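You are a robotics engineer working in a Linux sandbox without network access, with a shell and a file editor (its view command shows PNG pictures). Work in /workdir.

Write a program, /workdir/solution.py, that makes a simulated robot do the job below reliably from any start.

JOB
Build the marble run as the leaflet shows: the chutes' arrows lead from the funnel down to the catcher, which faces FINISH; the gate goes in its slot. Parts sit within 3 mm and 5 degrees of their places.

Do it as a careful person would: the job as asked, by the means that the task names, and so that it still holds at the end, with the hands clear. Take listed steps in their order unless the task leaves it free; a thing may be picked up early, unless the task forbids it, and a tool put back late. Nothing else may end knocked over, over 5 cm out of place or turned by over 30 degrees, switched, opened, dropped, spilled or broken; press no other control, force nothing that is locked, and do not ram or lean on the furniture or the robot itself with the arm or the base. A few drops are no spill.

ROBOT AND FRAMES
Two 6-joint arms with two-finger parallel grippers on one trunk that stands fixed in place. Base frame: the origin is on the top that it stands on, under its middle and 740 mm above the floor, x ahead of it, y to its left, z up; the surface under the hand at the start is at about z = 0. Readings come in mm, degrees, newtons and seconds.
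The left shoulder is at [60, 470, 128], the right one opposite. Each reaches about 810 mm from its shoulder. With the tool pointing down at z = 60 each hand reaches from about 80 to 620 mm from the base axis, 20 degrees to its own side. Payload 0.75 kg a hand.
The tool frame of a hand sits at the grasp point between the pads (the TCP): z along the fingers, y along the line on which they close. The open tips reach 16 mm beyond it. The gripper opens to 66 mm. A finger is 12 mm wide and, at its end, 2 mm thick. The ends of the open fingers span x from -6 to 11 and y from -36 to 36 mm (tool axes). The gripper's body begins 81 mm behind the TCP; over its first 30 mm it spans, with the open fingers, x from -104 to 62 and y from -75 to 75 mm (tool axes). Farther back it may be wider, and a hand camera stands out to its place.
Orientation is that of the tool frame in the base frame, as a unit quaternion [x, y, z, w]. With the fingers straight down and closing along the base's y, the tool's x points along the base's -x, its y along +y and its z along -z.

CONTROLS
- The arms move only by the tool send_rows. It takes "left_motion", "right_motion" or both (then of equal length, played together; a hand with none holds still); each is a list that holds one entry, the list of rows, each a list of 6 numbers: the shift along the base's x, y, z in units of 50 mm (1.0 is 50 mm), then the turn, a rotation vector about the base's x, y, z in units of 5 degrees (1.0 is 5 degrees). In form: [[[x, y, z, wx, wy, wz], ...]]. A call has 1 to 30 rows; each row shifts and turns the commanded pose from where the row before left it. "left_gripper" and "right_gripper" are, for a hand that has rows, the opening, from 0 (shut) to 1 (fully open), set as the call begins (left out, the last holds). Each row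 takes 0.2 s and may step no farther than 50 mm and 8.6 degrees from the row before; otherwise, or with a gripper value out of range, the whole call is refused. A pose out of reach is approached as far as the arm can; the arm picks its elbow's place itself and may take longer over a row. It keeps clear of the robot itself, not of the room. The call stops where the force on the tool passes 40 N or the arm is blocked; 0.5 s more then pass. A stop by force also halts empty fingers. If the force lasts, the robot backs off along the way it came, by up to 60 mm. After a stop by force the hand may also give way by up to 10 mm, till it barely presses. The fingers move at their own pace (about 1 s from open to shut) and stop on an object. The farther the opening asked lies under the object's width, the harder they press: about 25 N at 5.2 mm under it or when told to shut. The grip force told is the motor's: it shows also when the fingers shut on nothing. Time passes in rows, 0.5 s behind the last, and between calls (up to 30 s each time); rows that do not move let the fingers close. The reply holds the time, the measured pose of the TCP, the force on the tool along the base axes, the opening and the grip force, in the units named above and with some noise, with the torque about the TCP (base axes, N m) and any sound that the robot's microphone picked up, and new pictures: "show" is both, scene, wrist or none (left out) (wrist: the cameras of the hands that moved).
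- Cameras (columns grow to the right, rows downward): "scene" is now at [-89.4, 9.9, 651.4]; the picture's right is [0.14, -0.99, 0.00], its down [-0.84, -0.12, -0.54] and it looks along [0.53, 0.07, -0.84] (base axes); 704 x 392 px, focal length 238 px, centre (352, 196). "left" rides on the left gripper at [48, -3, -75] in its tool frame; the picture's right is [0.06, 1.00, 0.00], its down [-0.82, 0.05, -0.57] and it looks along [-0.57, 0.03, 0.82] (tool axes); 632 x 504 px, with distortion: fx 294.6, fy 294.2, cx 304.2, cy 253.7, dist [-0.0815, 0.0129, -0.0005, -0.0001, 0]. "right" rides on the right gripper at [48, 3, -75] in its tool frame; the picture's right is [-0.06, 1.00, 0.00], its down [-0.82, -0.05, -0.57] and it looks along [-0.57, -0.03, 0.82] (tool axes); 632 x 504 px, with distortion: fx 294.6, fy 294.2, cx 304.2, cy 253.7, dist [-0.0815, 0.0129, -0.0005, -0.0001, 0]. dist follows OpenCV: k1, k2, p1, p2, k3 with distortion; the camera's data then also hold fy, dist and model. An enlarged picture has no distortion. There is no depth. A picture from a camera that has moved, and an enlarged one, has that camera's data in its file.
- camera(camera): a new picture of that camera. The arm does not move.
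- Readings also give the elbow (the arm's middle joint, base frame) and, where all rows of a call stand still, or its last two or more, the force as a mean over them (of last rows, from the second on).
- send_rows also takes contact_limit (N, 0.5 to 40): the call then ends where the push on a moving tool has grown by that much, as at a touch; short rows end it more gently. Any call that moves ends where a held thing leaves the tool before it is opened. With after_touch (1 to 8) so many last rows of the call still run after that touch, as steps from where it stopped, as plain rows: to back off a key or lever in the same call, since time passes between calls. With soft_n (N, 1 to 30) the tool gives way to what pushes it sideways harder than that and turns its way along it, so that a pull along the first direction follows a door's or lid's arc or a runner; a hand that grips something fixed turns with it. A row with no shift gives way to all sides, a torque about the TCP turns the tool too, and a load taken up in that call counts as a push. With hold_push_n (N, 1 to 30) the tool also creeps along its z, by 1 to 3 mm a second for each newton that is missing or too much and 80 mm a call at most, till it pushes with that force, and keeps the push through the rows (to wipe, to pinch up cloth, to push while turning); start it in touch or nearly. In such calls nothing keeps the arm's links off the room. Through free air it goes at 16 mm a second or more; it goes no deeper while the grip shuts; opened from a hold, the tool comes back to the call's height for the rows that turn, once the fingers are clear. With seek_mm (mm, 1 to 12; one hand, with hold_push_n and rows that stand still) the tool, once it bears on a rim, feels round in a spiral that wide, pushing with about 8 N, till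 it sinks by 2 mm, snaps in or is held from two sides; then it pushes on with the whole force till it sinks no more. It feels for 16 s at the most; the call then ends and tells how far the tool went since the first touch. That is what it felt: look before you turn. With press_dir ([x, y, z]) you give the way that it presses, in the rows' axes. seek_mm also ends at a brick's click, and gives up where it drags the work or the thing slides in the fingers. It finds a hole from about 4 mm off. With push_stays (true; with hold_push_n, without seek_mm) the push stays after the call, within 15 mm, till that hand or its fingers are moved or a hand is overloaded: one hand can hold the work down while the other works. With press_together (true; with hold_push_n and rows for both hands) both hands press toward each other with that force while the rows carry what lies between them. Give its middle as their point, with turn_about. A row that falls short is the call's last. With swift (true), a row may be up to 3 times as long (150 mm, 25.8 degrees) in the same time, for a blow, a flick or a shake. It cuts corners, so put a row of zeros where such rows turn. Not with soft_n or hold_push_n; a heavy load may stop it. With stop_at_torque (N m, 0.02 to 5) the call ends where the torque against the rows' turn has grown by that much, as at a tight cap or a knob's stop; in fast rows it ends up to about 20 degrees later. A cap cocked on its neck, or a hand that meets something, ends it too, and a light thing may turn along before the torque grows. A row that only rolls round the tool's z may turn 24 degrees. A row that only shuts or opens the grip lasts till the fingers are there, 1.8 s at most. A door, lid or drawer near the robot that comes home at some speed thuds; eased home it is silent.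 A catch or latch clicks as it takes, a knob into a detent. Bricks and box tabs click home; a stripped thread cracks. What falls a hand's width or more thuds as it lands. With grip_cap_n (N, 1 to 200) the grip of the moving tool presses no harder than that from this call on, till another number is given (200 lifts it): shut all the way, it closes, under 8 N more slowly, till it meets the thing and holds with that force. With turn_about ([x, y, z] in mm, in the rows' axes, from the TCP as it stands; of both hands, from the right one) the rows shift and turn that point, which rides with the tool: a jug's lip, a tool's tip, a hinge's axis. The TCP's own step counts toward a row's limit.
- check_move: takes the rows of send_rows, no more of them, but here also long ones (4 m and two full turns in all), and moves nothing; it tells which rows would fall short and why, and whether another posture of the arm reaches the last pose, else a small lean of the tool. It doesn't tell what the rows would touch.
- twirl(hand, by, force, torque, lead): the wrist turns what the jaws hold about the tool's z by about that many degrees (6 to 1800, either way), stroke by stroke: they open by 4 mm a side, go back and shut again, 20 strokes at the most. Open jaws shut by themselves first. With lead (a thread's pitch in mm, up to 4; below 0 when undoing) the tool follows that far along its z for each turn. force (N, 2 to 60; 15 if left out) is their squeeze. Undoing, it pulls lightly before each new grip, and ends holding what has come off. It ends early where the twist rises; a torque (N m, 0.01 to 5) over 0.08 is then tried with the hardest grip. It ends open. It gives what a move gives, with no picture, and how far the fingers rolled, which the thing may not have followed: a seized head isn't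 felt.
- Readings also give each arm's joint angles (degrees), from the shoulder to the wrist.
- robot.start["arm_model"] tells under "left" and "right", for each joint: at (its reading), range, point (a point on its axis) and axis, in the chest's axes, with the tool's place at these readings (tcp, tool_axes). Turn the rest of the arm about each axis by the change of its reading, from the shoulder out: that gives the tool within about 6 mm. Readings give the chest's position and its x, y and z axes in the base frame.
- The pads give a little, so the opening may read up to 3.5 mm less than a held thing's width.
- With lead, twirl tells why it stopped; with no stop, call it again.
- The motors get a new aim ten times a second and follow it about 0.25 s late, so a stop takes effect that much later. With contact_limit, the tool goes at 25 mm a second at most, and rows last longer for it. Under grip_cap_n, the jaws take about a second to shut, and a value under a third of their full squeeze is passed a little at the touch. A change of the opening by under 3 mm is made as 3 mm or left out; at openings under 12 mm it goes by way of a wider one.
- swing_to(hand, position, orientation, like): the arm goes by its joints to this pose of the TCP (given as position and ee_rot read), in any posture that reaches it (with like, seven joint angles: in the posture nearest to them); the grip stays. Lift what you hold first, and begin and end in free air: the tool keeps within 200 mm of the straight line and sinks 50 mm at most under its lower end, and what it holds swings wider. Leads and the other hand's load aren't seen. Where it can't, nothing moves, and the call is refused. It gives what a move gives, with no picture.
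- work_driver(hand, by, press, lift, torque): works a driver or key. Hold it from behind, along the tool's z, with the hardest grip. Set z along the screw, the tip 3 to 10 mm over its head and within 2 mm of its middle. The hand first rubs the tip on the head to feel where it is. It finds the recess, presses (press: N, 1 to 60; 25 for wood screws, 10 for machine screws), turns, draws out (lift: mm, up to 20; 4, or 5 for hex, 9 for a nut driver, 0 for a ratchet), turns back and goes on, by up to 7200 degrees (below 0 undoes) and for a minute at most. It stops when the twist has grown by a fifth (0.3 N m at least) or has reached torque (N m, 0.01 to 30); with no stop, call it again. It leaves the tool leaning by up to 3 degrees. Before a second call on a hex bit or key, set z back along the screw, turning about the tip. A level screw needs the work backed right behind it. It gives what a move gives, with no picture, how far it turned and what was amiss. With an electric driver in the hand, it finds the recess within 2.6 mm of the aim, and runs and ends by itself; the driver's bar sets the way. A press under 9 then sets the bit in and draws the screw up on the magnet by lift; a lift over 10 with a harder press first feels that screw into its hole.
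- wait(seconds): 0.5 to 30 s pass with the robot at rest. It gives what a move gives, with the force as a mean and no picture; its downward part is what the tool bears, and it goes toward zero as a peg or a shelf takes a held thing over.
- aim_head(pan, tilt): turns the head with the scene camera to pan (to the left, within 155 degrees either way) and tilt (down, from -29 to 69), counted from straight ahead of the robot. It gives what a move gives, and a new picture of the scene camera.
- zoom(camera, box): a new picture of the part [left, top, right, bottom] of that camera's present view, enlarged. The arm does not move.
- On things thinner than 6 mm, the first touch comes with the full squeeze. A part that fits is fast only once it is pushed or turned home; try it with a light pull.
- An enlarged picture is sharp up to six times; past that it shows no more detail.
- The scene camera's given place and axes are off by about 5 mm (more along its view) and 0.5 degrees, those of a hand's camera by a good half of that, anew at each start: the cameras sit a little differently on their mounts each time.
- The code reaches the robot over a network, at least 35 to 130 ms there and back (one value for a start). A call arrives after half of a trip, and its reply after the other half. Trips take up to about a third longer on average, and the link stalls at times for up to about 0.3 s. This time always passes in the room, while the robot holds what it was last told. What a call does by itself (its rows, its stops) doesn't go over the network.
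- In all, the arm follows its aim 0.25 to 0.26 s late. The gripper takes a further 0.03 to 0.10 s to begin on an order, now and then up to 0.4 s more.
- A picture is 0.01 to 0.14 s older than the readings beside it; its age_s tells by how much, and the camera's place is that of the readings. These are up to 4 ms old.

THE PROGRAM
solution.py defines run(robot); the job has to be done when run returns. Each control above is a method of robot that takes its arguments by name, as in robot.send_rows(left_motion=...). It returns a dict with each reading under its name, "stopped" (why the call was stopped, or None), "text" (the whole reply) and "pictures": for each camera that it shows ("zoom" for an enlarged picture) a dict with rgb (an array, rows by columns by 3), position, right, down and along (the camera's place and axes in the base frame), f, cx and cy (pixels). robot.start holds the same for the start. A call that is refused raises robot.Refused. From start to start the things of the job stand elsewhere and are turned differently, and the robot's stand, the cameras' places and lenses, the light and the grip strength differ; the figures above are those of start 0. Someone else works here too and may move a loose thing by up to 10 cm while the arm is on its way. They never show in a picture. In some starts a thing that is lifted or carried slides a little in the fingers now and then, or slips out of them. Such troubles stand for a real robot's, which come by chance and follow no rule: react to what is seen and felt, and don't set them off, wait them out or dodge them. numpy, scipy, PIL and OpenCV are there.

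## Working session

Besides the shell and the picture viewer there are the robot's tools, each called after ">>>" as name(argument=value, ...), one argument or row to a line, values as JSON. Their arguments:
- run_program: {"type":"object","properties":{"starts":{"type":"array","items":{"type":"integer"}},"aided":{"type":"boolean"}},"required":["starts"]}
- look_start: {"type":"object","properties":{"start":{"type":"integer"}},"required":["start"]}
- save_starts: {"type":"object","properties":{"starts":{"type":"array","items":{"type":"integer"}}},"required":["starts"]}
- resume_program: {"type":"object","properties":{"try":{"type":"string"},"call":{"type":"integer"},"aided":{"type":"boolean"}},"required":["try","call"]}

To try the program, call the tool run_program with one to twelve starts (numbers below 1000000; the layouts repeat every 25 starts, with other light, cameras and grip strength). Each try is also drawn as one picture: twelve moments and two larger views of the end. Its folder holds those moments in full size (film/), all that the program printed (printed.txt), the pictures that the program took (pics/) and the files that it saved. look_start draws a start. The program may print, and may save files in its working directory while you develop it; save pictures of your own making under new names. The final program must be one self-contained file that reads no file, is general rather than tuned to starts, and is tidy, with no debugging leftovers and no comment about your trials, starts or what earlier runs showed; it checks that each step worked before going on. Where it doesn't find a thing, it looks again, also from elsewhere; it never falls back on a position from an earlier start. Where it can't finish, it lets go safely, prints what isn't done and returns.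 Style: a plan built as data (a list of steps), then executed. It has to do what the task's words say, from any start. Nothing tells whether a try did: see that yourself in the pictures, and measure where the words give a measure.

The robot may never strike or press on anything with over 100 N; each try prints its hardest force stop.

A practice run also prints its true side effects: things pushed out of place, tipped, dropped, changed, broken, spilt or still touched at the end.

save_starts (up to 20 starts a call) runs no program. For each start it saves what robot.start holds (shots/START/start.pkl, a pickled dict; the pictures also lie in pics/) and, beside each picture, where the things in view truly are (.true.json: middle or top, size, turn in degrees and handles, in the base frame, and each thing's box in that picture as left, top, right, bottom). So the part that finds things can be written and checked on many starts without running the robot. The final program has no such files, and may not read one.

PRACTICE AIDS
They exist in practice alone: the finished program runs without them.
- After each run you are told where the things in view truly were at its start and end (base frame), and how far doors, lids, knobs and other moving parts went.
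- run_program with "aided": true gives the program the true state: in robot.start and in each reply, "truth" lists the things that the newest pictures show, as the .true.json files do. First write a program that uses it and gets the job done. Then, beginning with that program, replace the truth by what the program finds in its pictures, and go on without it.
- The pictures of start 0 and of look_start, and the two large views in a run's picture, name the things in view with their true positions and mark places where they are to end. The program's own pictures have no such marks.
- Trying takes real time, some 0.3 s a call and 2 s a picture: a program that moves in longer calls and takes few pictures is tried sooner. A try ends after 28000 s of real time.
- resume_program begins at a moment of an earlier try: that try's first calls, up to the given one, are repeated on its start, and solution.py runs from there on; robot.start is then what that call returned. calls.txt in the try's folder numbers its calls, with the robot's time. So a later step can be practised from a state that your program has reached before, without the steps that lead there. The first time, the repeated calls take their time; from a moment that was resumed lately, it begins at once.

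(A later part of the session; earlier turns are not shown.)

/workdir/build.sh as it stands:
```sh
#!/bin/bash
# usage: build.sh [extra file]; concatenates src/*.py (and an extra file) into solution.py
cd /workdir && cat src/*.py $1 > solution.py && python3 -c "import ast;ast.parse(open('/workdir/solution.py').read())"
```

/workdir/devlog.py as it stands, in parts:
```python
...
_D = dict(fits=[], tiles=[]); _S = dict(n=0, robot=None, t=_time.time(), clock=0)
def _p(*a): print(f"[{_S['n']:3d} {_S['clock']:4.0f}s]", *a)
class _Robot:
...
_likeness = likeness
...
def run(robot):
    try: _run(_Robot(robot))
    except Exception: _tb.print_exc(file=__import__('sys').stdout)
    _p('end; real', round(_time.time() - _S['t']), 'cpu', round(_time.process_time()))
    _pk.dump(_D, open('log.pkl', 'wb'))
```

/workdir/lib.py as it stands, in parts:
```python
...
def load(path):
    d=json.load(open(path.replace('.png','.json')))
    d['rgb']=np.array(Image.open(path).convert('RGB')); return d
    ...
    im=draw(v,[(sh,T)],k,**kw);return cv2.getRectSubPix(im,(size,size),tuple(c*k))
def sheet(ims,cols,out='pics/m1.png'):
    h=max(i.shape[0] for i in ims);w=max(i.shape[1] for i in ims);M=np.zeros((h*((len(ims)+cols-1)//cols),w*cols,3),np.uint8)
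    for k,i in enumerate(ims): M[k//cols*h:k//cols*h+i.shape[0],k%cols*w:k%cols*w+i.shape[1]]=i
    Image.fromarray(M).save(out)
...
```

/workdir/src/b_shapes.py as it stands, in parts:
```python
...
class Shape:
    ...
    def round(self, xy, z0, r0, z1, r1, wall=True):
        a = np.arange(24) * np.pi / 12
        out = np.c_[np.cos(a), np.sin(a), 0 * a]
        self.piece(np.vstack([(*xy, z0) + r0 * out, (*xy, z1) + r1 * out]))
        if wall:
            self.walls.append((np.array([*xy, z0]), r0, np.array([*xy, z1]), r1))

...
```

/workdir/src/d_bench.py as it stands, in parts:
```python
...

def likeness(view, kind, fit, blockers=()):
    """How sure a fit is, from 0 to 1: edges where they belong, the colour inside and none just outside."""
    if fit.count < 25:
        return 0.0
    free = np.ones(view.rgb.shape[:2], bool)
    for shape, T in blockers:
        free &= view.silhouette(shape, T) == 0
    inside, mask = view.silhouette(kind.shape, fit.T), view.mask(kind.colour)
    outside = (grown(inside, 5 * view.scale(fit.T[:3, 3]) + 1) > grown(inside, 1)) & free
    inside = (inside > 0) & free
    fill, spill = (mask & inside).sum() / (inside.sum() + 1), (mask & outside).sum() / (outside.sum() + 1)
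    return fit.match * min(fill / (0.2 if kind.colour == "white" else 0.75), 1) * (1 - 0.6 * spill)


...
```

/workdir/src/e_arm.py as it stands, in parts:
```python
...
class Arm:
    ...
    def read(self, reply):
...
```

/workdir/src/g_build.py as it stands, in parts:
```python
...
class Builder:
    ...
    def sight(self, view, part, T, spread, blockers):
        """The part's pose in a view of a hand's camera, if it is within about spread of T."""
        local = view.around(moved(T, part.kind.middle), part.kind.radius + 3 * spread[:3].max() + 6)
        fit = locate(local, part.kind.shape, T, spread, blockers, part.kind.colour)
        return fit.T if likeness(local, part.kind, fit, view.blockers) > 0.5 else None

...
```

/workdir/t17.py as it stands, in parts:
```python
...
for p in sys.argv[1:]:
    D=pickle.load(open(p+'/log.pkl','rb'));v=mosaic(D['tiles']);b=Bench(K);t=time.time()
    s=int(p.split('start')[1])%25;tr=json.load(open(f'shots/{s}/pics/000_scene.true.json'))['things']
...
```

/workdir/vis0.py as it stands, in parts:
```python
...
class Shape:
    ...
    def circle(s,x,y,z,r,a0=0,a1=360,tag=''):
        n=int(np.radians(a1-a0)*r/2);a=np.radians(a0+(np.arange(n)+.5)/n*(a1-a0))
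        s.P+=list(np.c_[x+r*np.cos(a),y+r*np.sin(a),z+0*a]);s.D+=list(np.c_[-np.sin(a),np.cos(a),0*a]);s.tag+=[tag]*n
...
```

View /workdir/runs/012_start28/film.png

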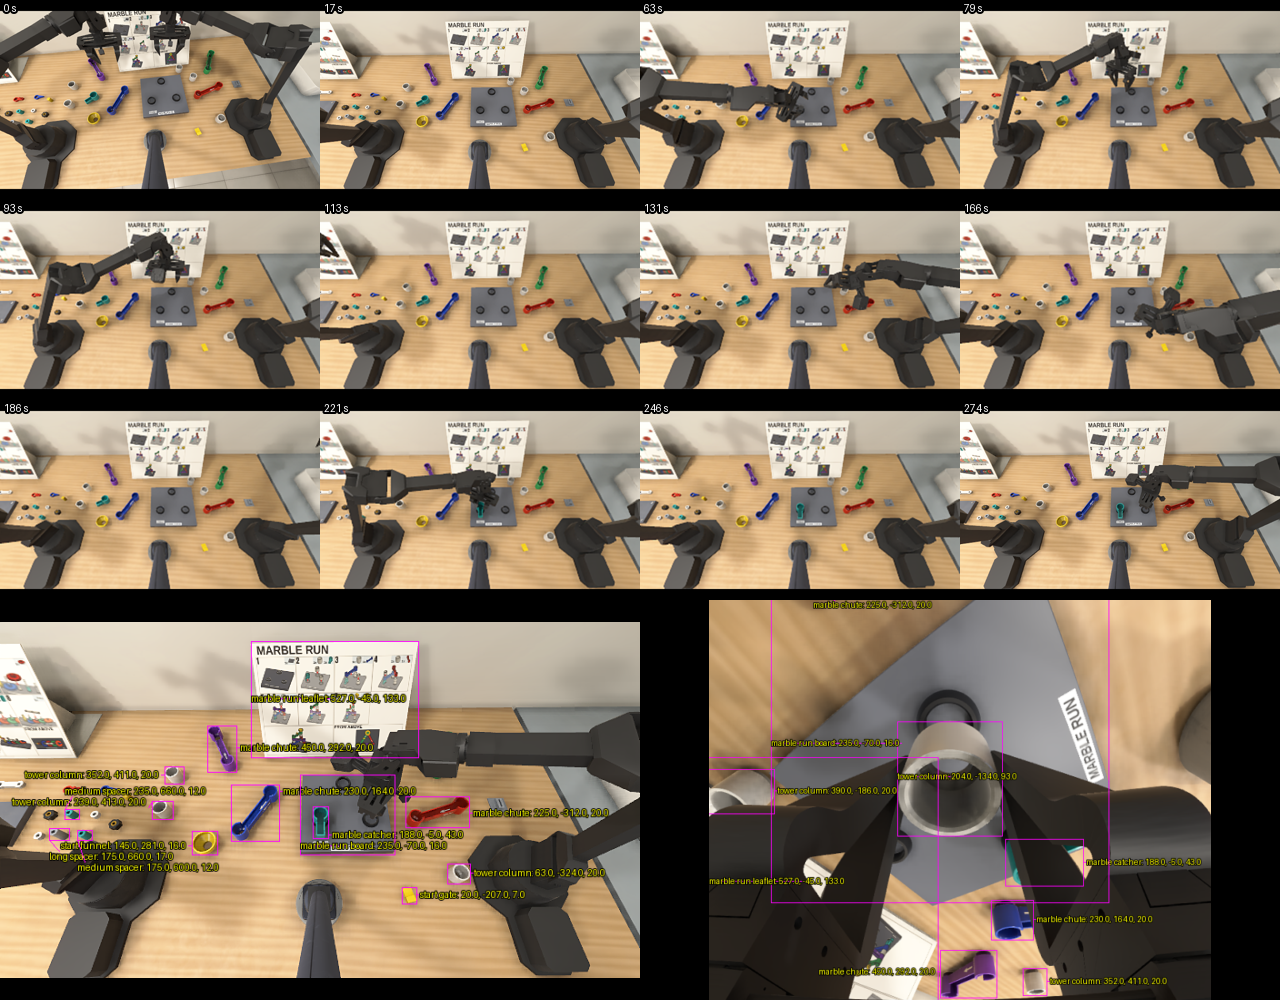

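```bash
cd /workdir; python3 - <<'E'
import re
p='src/d_bench.py';s=open(p).read()
s=s.replace('''def likeness(view, kind, fit, blockers=()):
    """How sure a fit is, from 0 to 1: edges where they belong, the colour inside and none just outside."""''','''def likeness(view, kind, fit, blockers=(), alone=True):
    """How sure a fit is, from 0 to 1: edges where they belong, the colour inside and, if alone, none just outside."""''')
s=s.replace("(1 - 0.6 * spill)","(1 - 0.6 * spill * alone)")
open(p,'w').write(s)
p='src/g_build.py';s=open(p).read()
s=s.replace("likeness(local, part.kind, fit, view.blockers) > 0.5","likeness(local, part.kind, fit, view.blockers, alone=False) > 0.5")
open(p,'w').write(s)
p='devlog.py';s=open(p).read()
s=s.replace("def likeness(view, kind, fit, blockers=()):\n    v = _likeness(view, kind, fit, blockers)","def likeness(view, kind, fit, blockers=(), **k):\n    v = _likeness(view, kind, fit, blockers, **k)")
s=s.replace("def _p(*a): print(f\"[{_S['n']:3d} {_S['clock']:4.0f}s]\", *a)","_F = open('log.txt', 'w')\ndef _p(*a): print(f\"[{_S['n']:3d} {_S['clock']:4.0f}s]\", *a, file=_F, flush=True)")
s=s.replace("_tb.print_exc(file=__import__('sys').stdout)","_tb.print_exc(file=_F); print(_tb.format_exc()[-300:])")
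open(p,'w').write(s)
E
./build.sh devlog.py; mkdir -p bak; cp -r src bak/src_0; head -30 runs/012_start28/calls.txt | cut -c1-200; tail -5 runs/012_start28/calls.txt | cut -c1-300
```

```text
1 6.7 s send_rows
2 7.7 s send_rows
3 14.3 s send_rows
4 16.2 s send_rows
5 17.4 s aim_head
6 17.5 s zoom
7 17.6 s zoom
8 17.7 s zoom
9 17.8 s zoom
10 17.9 s zoom
11 18.0 s zoom
12 18.1 s zoom
13 18.2 s zoom
14 18.3 s zoom
15 18.4 s zoom
16 18.5 s zoom
17 18.6 s zoom
18 18.8 s zoom
19 18.9 s zoom
20 19.0 s zoom
21 19.1 s zoom
22 54.7 s send_rows
23 55.9 s send_rows
24 56.7 s send_rows
25 62.7 s send_rows
26 63.5 s send_rows
27 68.2 s send_rows
28 69.0 s send_rows
29 73.0 s send_rows
30 73.9 s send_rows
111 267.6 s send_rows
112 269.6 s send_rows
113 270.4 s send_rows
114 273.2 s send_rows
115 274.0 s send_rows
```

>>> run_program(
  starts=[53],
)

```text
start 53: the program ran to its end; ended at 863 s after 465 calls; force stops 0; side effects: run gate is still touched; picture: runs/013_start53/film.png
truly, at the start (base frame, mm): tower column middle [320.0, -252.0, 20.0], turned -173.0 degrees; tower column middle [390.0, -185.0, 20.0], turned 85.0 degrees; tower column middle [63.0, -324.0, 20.0], turned 165.0 degrees; tower column middle [351.0, 411.0, 20.0], turned 136.0 degrees; tower column middle [239.0, 413.0, 20.0], turned -88.0 degrees; marble chute middle [230.0, 164.0, 20.0], turned 148.0 degrees; marble chute middle [225.0, -312.0, 20.0], turned 107.0 degrees; marble chute middle [450.0, 292.0, 20.0], turned 27.0 degrees; marble chute middle [417.0, -375.0, 20.0], turned -26.0 degrees; marble catcher middle [261.0, 304.0, 20.0], turned 121.0 degrees; start funnel middle [145.0, 281.0, 16.0], turned 59.0 degrees; start gate middle [20.0, -207.0, 7.0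], turned -167.0 degrees; marble run leaflet middle [527.0, -45.0, 133.0], turned -89.0 degrees; marble run board middle [235.0, -70.0, 16.0], turned -90.0 degrees; crank handle middle [285.0, 525.0, 13.0], turned -90.0 degrees; thumb nut middle [205.0, 535.0, 7.0], turned -90.0 degrees
truly, at the end (base frame, mm): tower column middle [205.0, -135.0, 43.0], turned -143.0 degrees; tower column middle [206.0, -135.0, 75.0], turned 116.0 degrees; tower column middle [318.0, -70.0, 43.0], turned 165.0 degrees; tower column middle [318.0, -70.0, 139.0], turned 45.0 degrees; tower column middle [205.0, -5.0, 107.0], turned -105.0 degrees; marble chute middle [261.0, -37.0, 75.0], turned 150.0 degrees; marble chute middle [261.0, -102.0, 107.0], turned 30.0 degrees; marble chute middle [205.0, -70.0, 139.0], turned -90.0 degrees; marble chute middle [261.0, -38.0, 171.0], turned 150.0 degrees; marble catcher middle [188.0, -5.0, 43.0], turned -180.0 degrees; start funnel middle [145.0, 281.0, 16.0], turned 59.0 degrees; start gate middle [263.0, -41.0, 210.0], turned 150.0 degrees; marble run board middle [235.0, -70.0, 16.0], turned -90.0 degrees; marble run leaflet middle [527.0, -45.0, 133.0], turned -89.0 degrees; long spacer middle [175.0, 660.0, 17.0], turned -90.0 degrees; medium spacer middle [175.0, 600.0, 12.0], turned -90.0 degrees
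)
    ~~~~~~~~~^^^^^^^^^^^^
  File "solution.py", line 1478, in g
    t = _time.process_time(); r = f(s, *a, **k)
                                  ~^^^^^^^^^^^^
  File "solution.py", line 1397, in seat
    raise Trouble(f"the {step.kind} does not go in")
<run_path>.Trouble: the gate does not go in
```

```bash
cd /workdir; grep -v "  fit " runs/013_start53/log.txt | cut -c1-220
```

```text
[ 20   16s] survey 37s board [238.7 -73.8   0.1] leaflet [441.7 -50.8   1.3] wall 644 | funnel(149,277,16) catcher(265,300,18) column(324,-256,20) column(243,408,19) column(354,406,20) column(68,-329,20) column(394,-189,
[ 45  116s] calibrated left 8 4s [ 0.3  0.3 -0.4 -0.5  2.5 -3.8  1.5 -1.   0.5 -0.1  0.1 -0.   9.2 -4.9  0.9 -0.2  0.1] lens [ 1.3 -1.3  0.3  0.   0.2  0. ]
[ 69  183s] calibrated right 8 4s [-0.4  0.1 -0.1  2.  -1.5  3.3 -0.4 -0.8 -3.5 -0.1 -0.3 -0.1  0.3 -5.9  1.6  0.2 -0. ] lens [-0.3 -1.2 -3.8 -0.1 -0.4 -0.1]
[ 69  183s] MOVE catcher on A, storey 0 left final from [265.2 300. ] cost 0.9 (0.0,0.8) lean 1,0 plan 0.4s
[ 81  204s]   taken gap 36.8 hold [ 0.1 -0.2  0.  -0.2  0.3 -0.8]
[ 93  222s]   lined up [ 0.3  0.2 12.2  0.1  0.2  0. ] hold [-1.4  0.5  0.1  1.7  4.5 -6.6] target-belief [ 0.3  0.  -0.3 -0.1  0.  -0.2] match 0.96
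[ 94  224s]     pressed [-0.3 -0.2  4.1] vs target [-0.3 -0.2  0.1 -0.  -0.  -0.1] F [ 1.5 -3.4 15.5]
[ 95  226s]     pressed [-0.3 -0.2 14.9] vs target [-0.2 -0.6 -0.1 -0.7 -0.2 -0.1] F [-1.7  5.  24.2]
[ 99  231s]   seated [ 0.1  0.2 -0.2  0.   0.3 -0.2] 0.88
[ 99  231s] MOVE column on B, storey 0 right final from [ 324.3 -255.9] cost 0.8 (0.0,0.8) lean 0,0 plan 0.5s
[113  262s]   taken gap 36.8 hold [ 0.5 -0.   0.9  0.3  0.1 -0. ]
[121  272s]   lined up [-0.6 -0.5 12.1  0.  -0.  -0. ] hold [ 0.4 -0.   1.   0.2  0.1 -0. ] target-belief [ 0.3 -0.  -0.3 -0.1  0.  -0.1] match 0.91
[122  275s]     pressed [0.  0.1 4.2] vs target [ 0.1  0.3  0.2  0.3 -0.1 -0.1] F [-0.8 -1.4 19.4]
[123  276s]     pressed [ 0.5  1.3 12.7] vs target [ 0.8  1.9 -2.4  1.3 -0.5 -0. ] F [-4.4 -8.2 25.4]
[127  281s]   seated [-0.   0.   0.1  0.   0.2  0. ] 0.88
[127  281s] MOVE column on C, storey 0 right final from [  67.7 -328.6] cost 0.8 (0.0,0.8) lean 0,0 plan 0.5s
[139  302s]   taken gap 36.8 hold [ 0.8  0.   0.   0.3 -0.7 -0. ]
[149  318s]   lined up [-0.4 -0.5 11.1  0.3  0.  -0.2] hold [0.2 0.1 0.1 0.6 0.8 0.2] target-belief [-0.1  0.1  0.2 -0.   0.   0. ] match 0.93
[150  320s]     pressed [-0.  -0.   8.4] vs target [ 0.1  0.2  4.3  0.3 -0.3  0.1] F [-0.7 -3.6 13. ]
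[151  322s]     pressed [-0.   0.7 14.5] vs target [ 0.2  0.9 -0.6  0.5 -0.4  0. ] F [-1.8 -4.4 22.1]
[155  327s]   seated [ 0.   0.4 -0.5  0.1  0.1  0. ] 0.87
[155  327s] MOVE blue chute on C to A, storey 1 left final from [235.  160.1] cost 0.1 (0.0,0.1) lean 0,0 plan 0.0s
[170  358s]   taken gap 21.0 hold [-1.3  0.   0.6  0.2  0.3 -0.1]
[180  374s]   lined up [-0.3  0.5 12.2 -0.1 -0.  -0.3] hold [-1.  -0.  -2.1 -0.  -2.1  0. ] target-belief [ 0.1  0.2 -0.3  0.   0.1 -0.1] match 0.93
[181  376s]     pressed [-0.4  0.6  5. ] vs target [-0.2  0.4  1.  -0.4 -0.3 -0.2] F [-0.4  1.1  2.2]
[182  377s]     pressed [-0.1 -0.  15. ] vs target [ 0.1 -0.5 -0.1 -1.1 -0.5 -0.1] F [ 0.4 -3.8 18.4]
[186  382s]   seated [-0.2  0.3 -0.4  0.   0.2 -0.3] 0.86
[186  382s] MOVE column on B, storey 1 right final from [ 393.6 -189.3] cost 1.6 (0.0,1.5) lean 10,10 plan 0.6s
[200  413s]   taken gap 36.8 hold [-1.4 -0.1  0.2  0.1  1.2 -0. ]
[214  431s]   lined up [ 0.7 -0.6 12.2 -0.2 -0.2  0. ] hold [-1.5 -0.1  0.1  0.   1.4  0. ] target-belief [ 0.3  0.  -0.1  0.1  0.1 -0.1] match 0.82
[215  434s]     pressed [0.8 0.6 4.2] vs target [ 1.   0.8  0.2  0.4 -0.3  0. ] F [ 0.8 -0.3 16.7]
[216  435s]     pressed [ 2.3  4.4 14.5] vs target [ 2.8  5.4 -0.6  1.8 -0.9  0.2] F [-0.4 -3.7 29. ]
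[220  440s]   seated [-0.5 -0.1  0.2 -0.2  0.8 -0.1] 0.85
[220  440s] MOVE red chute on B to C, storey 2 right final from [ 229.7 -316.8] cost 0.1 (0.1,0.0) lean 0,0 plan 0.0s
[232  460s]   taken gap 21.0 hold [ 0.6 -0.1 -0.3 -0.1  0.1  0.1]
[234  466s]     low likeness red chute 0.52 match 0.52 n 385
[236  468s]     low likeness red chute 0.49 match 0.49 n 374
[242  476s]   lined up [-0.2 -0.1 11.4 -0.   0.1 -0.1] hold [  1.1  -0.1 -15.8  -0.2  -6.    0. ] target-belief [-0.5  0.3 -0.2 -0.2  0.1 -0.2] match 0.93
[243  478s]     pressed [0.8 0.1 4.2] vs target [ 0.9  0.2  0.2  0.2 -0.2  0.2] F [ 2.1  2.2 16.6]
[244  480s]     pressed [ 0.9  0.4 15. ] vs target [ 1.3  1.  -0.1  0.9 -0.6  0.1] F [-0.3 -2.1 27. ]
[248  486s]   seated [ 0.4  0.  -0.7  0.1 -0.1 -0.1] 0.86
[248  486s] MOVE column on A, storey 2 left final from [242.7 408.3] cost 1.6 (0.0,1.4) lean 10,10 plan 0.6s
[262  514s]   taken gap 36.8 hold [ 0.4  0.  -0.4 -0.   0.1 -0. ]
[271  531s]   lined up [ 0.   0.6 11.3  0.1  0.2  0. ] hold [ 0.3  0.  -0.3 -0.   0.2 -0. ] target-belief [ 0.4  0.3 -0.1 -0.   0.1  0. ] match 0.91
[272  533s]     pressed [-0.7  0.1  3.9] vs target [-0.6  0.  -0.1 -0.2 -0.2 -0.3] F [ 3.9 -5.7 16.4]
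[273  535s]     pressed [-0.6  0.2 14.6] vs target [-0.5 -0.4 -0.5 -1.  -0.2 -0.1] F [ 1.1 -3.2 22.9]
[277  540s]   seated [-0.4  0.   0.2 -0.2  0.1  0.1] 0.93
[277  540s] MOVE purple chute on A to B, storey 3 left final from [453.4 288.1] cost 0.3 (0.1,0.1) lean 10,10 plan 0.0s
[289  562s]   taken gap 21.0 hold [ 1.6 -0.1  2.6 -0.2 -0.4  0.5]
[299  580s]   lined up [-0.1  0.2 13.2  0.1 -0.1 -0.1] hold [ 1.8  0.2  2.5  0.4 -0.5  0.3] target-belief [ 0.6  0.4 -0.4 -0.1 -0.   0.1] match 0.90
[300  582s]     pressed [ 0.2 -1.   4.7] vs target [ 0.1 -1.2  0.7 -0.7  0.1 -0.1] F [  3.6 -13.8   3.7]
[301  584s]     pressed [-0.1 -1.1 14.9] vs target [ 0.  -1.7 -0.1 -1.7 -0.4  0. ] F [ 1.4 -4.  18.3]
[305  589s]   seated [ 0.2 -0.4  0.   0.  -0.1  0.1] 0.85
[305  589s] MOVE column on C, storey 3 left final from [354.1 406. ] cost 2.3 (0.2,1.6) lean 20,20 plan 0.5s
[318  614s]   taken gap 36.4 hold [ 0.1  0.2 -0.9  0.2 -0.2 -0. ]
[327  631s]   lined up [ 0.3  0.3 11.8 -0.1 -0.  -0.3] hold [-1.1  0.  -0.8  0.1  0.7  0. ] target-belief [ 0.6  0.5 -0.5  0.1  0.1 -0. ] match 0.88
[328  633s]     pressed [-0.6  0.2  4.4] vs target [-0.5 -0.1  0.4 -0.4 -0.2  0.1] F [  5.6 -13.1   3.7]
[329  634s]     pressed [ 0.3 -0.9 15.2] vs target [ 0.7 -1.7  0.1 -1.4 -0.7  0.1] F [ 0.2 -5.1 16.5]
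[333  640s]   seated [-0.6 -0.2 -0.2 -0.3  1.3  0. ] 0.92
[333  640s] MOVE green chute on C to A, storey 4 right final from [ 422.6 -379.2] cost 0.2 (0.0,0.1) lean 0,0 plan 0.1s
[347  670s]   taken gap 26.9 hold [-0.7 -0.2 -0.5  0.1 -0.1  0.3]
[358  691s]   lined up [ 0.3  0.1 11.7 -0.1 -0.3  0.1] hold [-0.7 -0.1 -0.3  0.1 -0.1  0.3] target-belief [ 0.3 -0.8  0.1  0.3  0.3  0.1] match 0.89
[359  694s]     pressed [ 0.3 -0.6  3.8] vs target [ 0.3 -0.4 -0.2  0.5 -0.1  0.1] F [ 4.7 11.9  6.3]
[360  695s]     pressed [ 0.2 -0.4 14.4] vs target [ 0.5  0.1 -0.6  1.3 -0.6  0.2] F [ 2.9  4.3 21.8]
[364  700s]   seated [-0.3 -0.  -0.3  0.1  0.3  0.1] 0.90
[364  700s] MOVE gate on C to A, storey 4 right final from [  24.5 -210.7] cost 2.2 (0.6,1.7) lean 35,55 plan 0.0s
[377  725s]   taken gap 19.9 hold [-0.3  0.3  0.2  0.5  2.  -0.9]
[382  740s]     low likeness gate 0.62 match 0.86 n 69
[384  743s]   lined up [ 0.5  0.3 17.5  1.1 -0.7 -0.5] hold [ 0.1  0.9  0.6  1.8  1.  -1.9] target-belief [ 0.1 -1.  -0.2  0.   0.1  0.2] match 0.85
[385  745s]     pressed [0.4 0.9 4. ] vs target [0.2 1.3 0.1 0.7 0.3 0.3] F [ 6.3  3.2 11.1]
[386  747s]     pressed [ 0.5  0.6 14.6] vs target [ 0.3  1.8 -0.1  2.1  0.3  0. ] F [ 8.7  2.1 19.7]
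[390  752s]   NOT SEATED [ 1.6  1.6  1.8  1.8 -2.4  0.1] 0.86
[390  752s] MOVE gate on C to A, storey 4 right final from [266.7 -40.8] cost 2.4 (0.8,1.2) lean 33,35 plan 0.1s
[402  769s]   taken gap 19.9 hold [-1.1  0.1 -1.5 -0.   0.8  0.1]
[410  779s]   lined up [-0.1 -0.1 18.   0.2 -0.   0.1] hold [-3.   0.2 -2.8 -0.1  3.9  0.3] target-belief [ 0.3 -0.7 -0.5  0.2  0.2  0.2] match 0.89
[411  782s]     pressed [-0.6 -0.3  5.2] vs target [-0.3 -0.   1.2  0.3 -0.4 -0.2] F [6.8 7.7 3.7]
[412  784s]     pressed [-0.7 -0.2 14.1] vs target [-0.6  0.8 -0.8  1.3 -0.1 -0.5] F [ 2.3  0.  14. ]
[416  789s]     low likeness gate 0.65 match 0.65 n 89
[416  789s]   NOT SEATED [-1.   0.   2.2 -0.  -0.4  0. ] 0.65
[416  789s] MOVE gate on C to A, storey 4 right final from [264.5 -40.7] cost 2.1 (0.5,1.2) lean 35,35 plan 0.1s
[430  808s]   taken gap 19.9 hold [-0.1  0.1 -0.8 -0.  -0.   0.3]
[436  816s]   lined up [-0.2 -0.2 18.2  0.6  0.5  0.3] hold [-2.2 -0.8 -2.2  0.9  3.4  0.6] target-belief [-0.1 -1.1 -0.1  0.4  0.1  0. ] match 0.87
[437  819s]     pressed [-0.2 -0.2 14. ] vs target [ 0.3  0.8 10.   1.6 -0.8  0. ] F [ 9.3  9.  12.3]
[438  821s]     pressed [ 0.   1.3 24.6] vs target [ 0.7  3.4  9.8  3.2 -1.  -0. ] F [ 8.6  4.9 28.6]
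[444  829s]   lined up [ 0.3 -0.2 16.1 -0.2 -0.1 -0.5] hold [-2.3 -0.9 -2.1  1.   3.6  0.5] target-belief [ 0.1 -0.5 -0.1  0.2  0.1  0.1] match 0.87
[445  832s]     pressed [ 0.1 -0.5 13.8] vs target [ 0.4  0.5  9.9  1.6 -0.5 -0. ] F [ 6.9  7.6 12.2]
[446  834s]     pressed [-0.   1.6 24.4] vs target [ 0.4  3.9  9.6  3.3 -0.7 -0.3] F [ 8.2  5.  29.2]
[454  845s]   lined up [ 0.1 -0.4 16.8 -0.3  0.5 -0.2] hold [-2.5  0.4 -2.1  0.1  3.7  0.3] target-belief [ 0.3 -0.4 -0.3  0.2  0.2 -0. ] match 0.87
[455  848s]     pressed [-0.9 -0.6 14.4] vs target [-0.3  0.4 10.5  1.6 -0.9 -0.1] F [ 7.6  8.3 11. ]
[463  858s]   lined up [ 0.1 -0.2 17.3 -0.  -0.  -0.2] hold [-2.5  1.  -2.  -0.6  3.7  0.6] target-belief [ 0.1 -0.3 -0.6  0.2  0.1  0.1] match 0.89
[464  861s]     pressed [-0.7  0.  14.5] vs target [-0.4  1.1 10.6  1.5 -0.3 -0.1] F [ 6.7  4.7 21.4]
[465  863s]   TROUBLE the gate does not go in
Traceback (most recent call last):
  File "solution.py", line 1522, in run
    try: _run(_Robot(robot))
         ~~~~^^^^^^^^^^^^^^^
  File "solution.py", line 1452, in run
    builder.carry_out(step)
    ~~~~~~~~~~~~~~~~~^^^^^^
  File "solution.py", line 1439, in carry_out
    self.seat(move, step) if move.final else self.set_down(move)
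    ~~~~~~~~~^^^^^^^^^^^^
  File "solution.py", line 1478, in g
    t = _time.process_time(); r = f(s, *a, **k)
                                  ~^^^^^^^^^^^^
  File "solution.py", line 1397, in seat
    raise Trouble(f"the {step.kind} does not go in")
<run_path>.Trouble: the gate does not go in
[465  863s] end; real 1196 cpu 88
```

View /workdir/runs/013_start53/film.png

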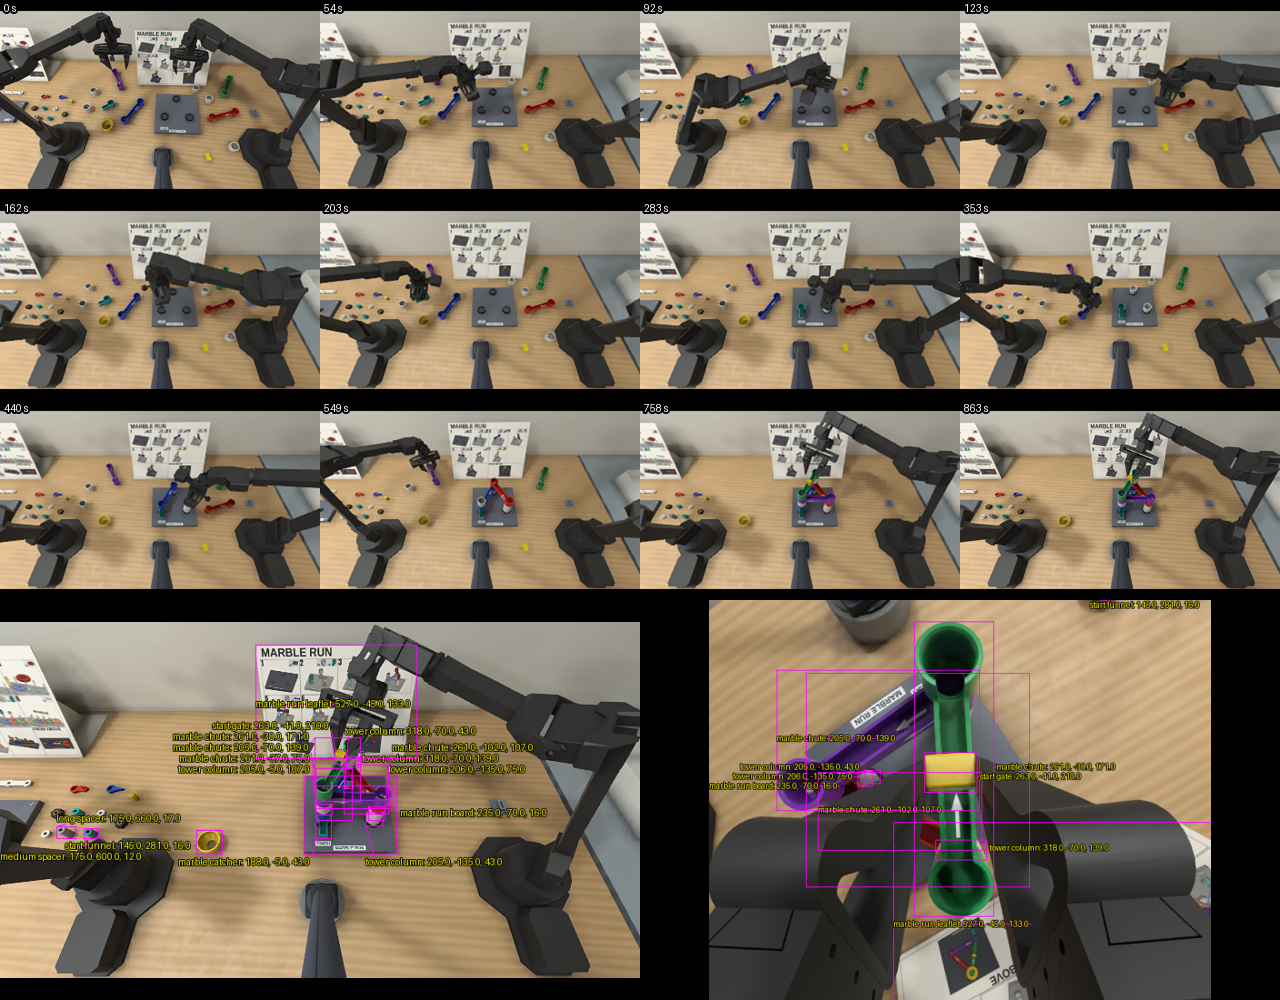

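```bash
cd /workdir; cat > show.py <<'E'
"""show.py RUN n1 n2 ... : wrist pictures of those calls with the fits drawn; env Z=zoom box half size"""
import sys,os,glob,json,pickle,numpy as np,cv2
from PIL import Image
run=glob.glob(f'runs/{int(sys.argv[1]):03d}_*')[0]
D=pickle.load(open(run+'/log.pkl','rb'))
pics=sorted(p for p in glob.glob(run+'/pics/*.png') if ('left' in p or 'right' in p) and not p.split('/')[-1].startswith('000'))
ns=D.get('looks') or sorted({f['n'] for f in D['fits']})
def one(n):
    p=pics[ns.index(n)];j=json.load(open(p.replace('.png','.json')));im=np.array(Image.open(p).convert('RGB'))
    Z=int(os.environ.get('Z',0));k=int(os.environ.get('S',400))/(2*Z) if Z else 0.8
    fs=[f for f in D['fits'] if f['n']==n]
    g=float(os.environ.get('G',.8))
    im=cv2.resize((255*(im/255.)**g).astype(np.uint8),None,fx=k,fy=k,interpolation=cv2.INTER_CUBIC)
    c=np.array([j['cx'],j['cy']])-.5;mid=c
    for f in fs:
        if f['colour'] and len(f['uv']): mid=(f['uv'].min(0)+f['uv'].max(0))/2+c
        if not os.environ.get('RAW'):
            for q in f['uv']+c: cv2.circle(im,tuple(int(x) for x in np.round((q+.5)*k-.5)),1,(255,0,255) if f['colour'] else (0,255,255),-1)
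    if Z: im=cv2.getRectSubPix(im,(int(2*Z*k),)*2,tuple(map(float,mid*k)))
    cv2.putText(im,str(n),(5,18),0,.6,(255,255,255),2);return im
ims=[one(int(a)) for a in sys.argv[2:]];cols=min(len(ims),int(os.environ.get('C',3)))
h,w=ims[0].shape[:2];M=np.zeros((h*((len(ims)+cols-1)//cols),w*cols,3),np.uint8)
for k,i in enumerate(ims): M[k//cols*h:k//cols*h+i.shape[0],k%cols*w:k%cols*w+i.shape[1]]=i
Image.fromarray(M).save('pics/m1.png')
E
grep -n "^\[3[6-9][0-9]\|^\[41[0-9]\|^\[43[0-9]\|^\[23[0-9]\|^\[24[0-2]" runs/013_start53/log.txt | grep fit | cut -c1-120; Z=70 python3 show.py 13 384 390 410 416 436 444
```

```text
142:[232  460s]     fit red 0.89 378 [ 0.6 -0.1 -0.3 -0.1  0.1  0.1]
144:[234  466s]     fit red 0.52 385 [-2.9 -1.4 -1.2 -0.6 -0.5  0.4]
146:[234  466s]     fit None 0.95 550 [-0.5  0.4 -0.5 -0.1  0.2 -0.1]
147:[236  468s]     fit red 0.49 374 [-3.3  0.1 -3.8 -0.1  0.8 -0.4]
149:[236  468s]     fit red 0.85 382 [  3.4   1.6 -14.1   0.5  -5.8  -0.6]
150:[236  468s]     fit None 0.93 537 [-0.2  0.3 -0.2 -0.2  0.1 -0.1]
151:[238  472s]     fit red 0.85 388 [-0.1 -0.1 -0.2 -0.1  0.1 -0. ]
152:[238  472s]     fit None 0.95 506 [-0.5  0.3 -0.2 -0.2  0.1 -0.2]
153:[240  474s]     fit red 0.85 388 [ 0.1  0.  -0.   0.  -0.1  0. ]
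154:[240  474s]     fit None 0.92 524 [-0.4  0.4 -0.4 -0.1  0.2 -0.2]
155:[242  476s]     fit red 0.85 388 [-0.  -0.   0.1 -0.1  0.1  0. ]
156:[242  476s]     fit None 0.93 516 [-0.5  0.2 -0.3 -0.2  0.1 -0.2]
244:[364  700s]     fit None 0.90 842 [-0.5 -0.3 -0.3  0.2  0.3  0. ]
245:[364  700s]     fit green 0.90 376 [-0.3 -0.  -0.3  0.1  0.3  0.1]
248:[368  713s]     fit yellow 0.73 139 [ 0.  -0.8  0.8 -0.2 -0.  -0. ]
249:[370  715s]     fit yellow 0.79 126 [-0.4  0.3 -1.2  0.4  0.3  0.1]
250:[372  718s]     fit yellow 0.74 98 [-0.9 -0.2 -1.6 -0.7  0.1  0. ]
251:[377  725s]     fit yellow 0.91 63 [-0.3  0.3  0.2  0.5  2.  -0.9]
253:[380  737s]     fit yellow 0.89 63 [ 0.3 -0.1  0.3 -0.4 -1.1 -0.2]
254:[380  737s]     fit None 0.90 492 [-0.4 -0.6 -0.4  0.2  0.2  0.2]
255:[382  740s]     fit yellow 0.86 69 [ 0.1  0.4  0.1  0.7  0.  -0.3]
257:[382  740s]     fit None 0.90 572 [ 0.  -0.8 -0.3  0.1  0.1  0.2]
258:[384  743s]     fit yellow 0.89 69 [-0.   0.4  0.   1.   0.1 -0.6]
259:[384  743s]     fit None 0.85 645 [-0.1 -1.  -0.2  0.   0.1  0.2]
263:[390  752s]     fit None 0.88 777 [ 0.2 -0.5 -0.5  0.1  0.1  0.2]
264:[390  752s]     fit yellow 0.86 118 [ 1.6  1.6  1.8  1.8 -2.4  0.1]
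267:[393  757s]     fit yellow 0.80 93 [ 0.3 -0.7  0.4  0.  -0.  -0. ]
268:[395  759s]     fit yellow 0.80 91 [-0.1 -0.1  0.3  0.   0.   0.2]
269:[397  762s]     fit yellow 0.76 88 [ 0.1  0.2 -1.3  0.  -0.1  0.4]
278:[410  779s]     fit yellow 0.97 54 [ 0.  -0.1  0.2  0.1 -0.  -0. ]
279:[410  779s]     fit None 0.89 1194 [-0.2 -0.1 -0.6  0.2  0.2  0.2]
283:[416  789s]     fit None 0.88 1197 [-0.   0.2 -0.6  0.3  0.1 -0. ]
284:[416  789s]     fit yellow 0.65 89 [-1.   0.   2.2 -0.  -0.4  0. ]
288:[419  793s]     fit yellow 0.79 91 [ 0.9 -0.9 -0.  -0.   0.1 -0.2]
292:[430  808s]     fit yellow 0.96 51 [-0.1  0.1 -0.8 -0.  -0.   0.3]
294:[432  810s]     fit yellow 0.96 52 [-0.   0.1 -0.4  0.  -0.   0. ]
295:[432  810s]     fit None 0.87 1170 [-0.4 -0.1 -0.3  0.4  0.1  0.2]
296:[434  813s]     fit yellow 0.92 71 [-1.8 -1.  -0.9  0.8  3.   0.1]
297:[434  813s]     fit None 0.87 1183 [-0.8 -0.1 -0.6  0.4  0.2  0.2]
298:[436  816s]     fit yellow 0.91 71 [-0.3  0.1 -0.1  0.1  0.5  0.2]
299:[436  816s]     fit None 0.87 1244 [-0.5  0.  -0.2  0.4  0.1  0. ]
```

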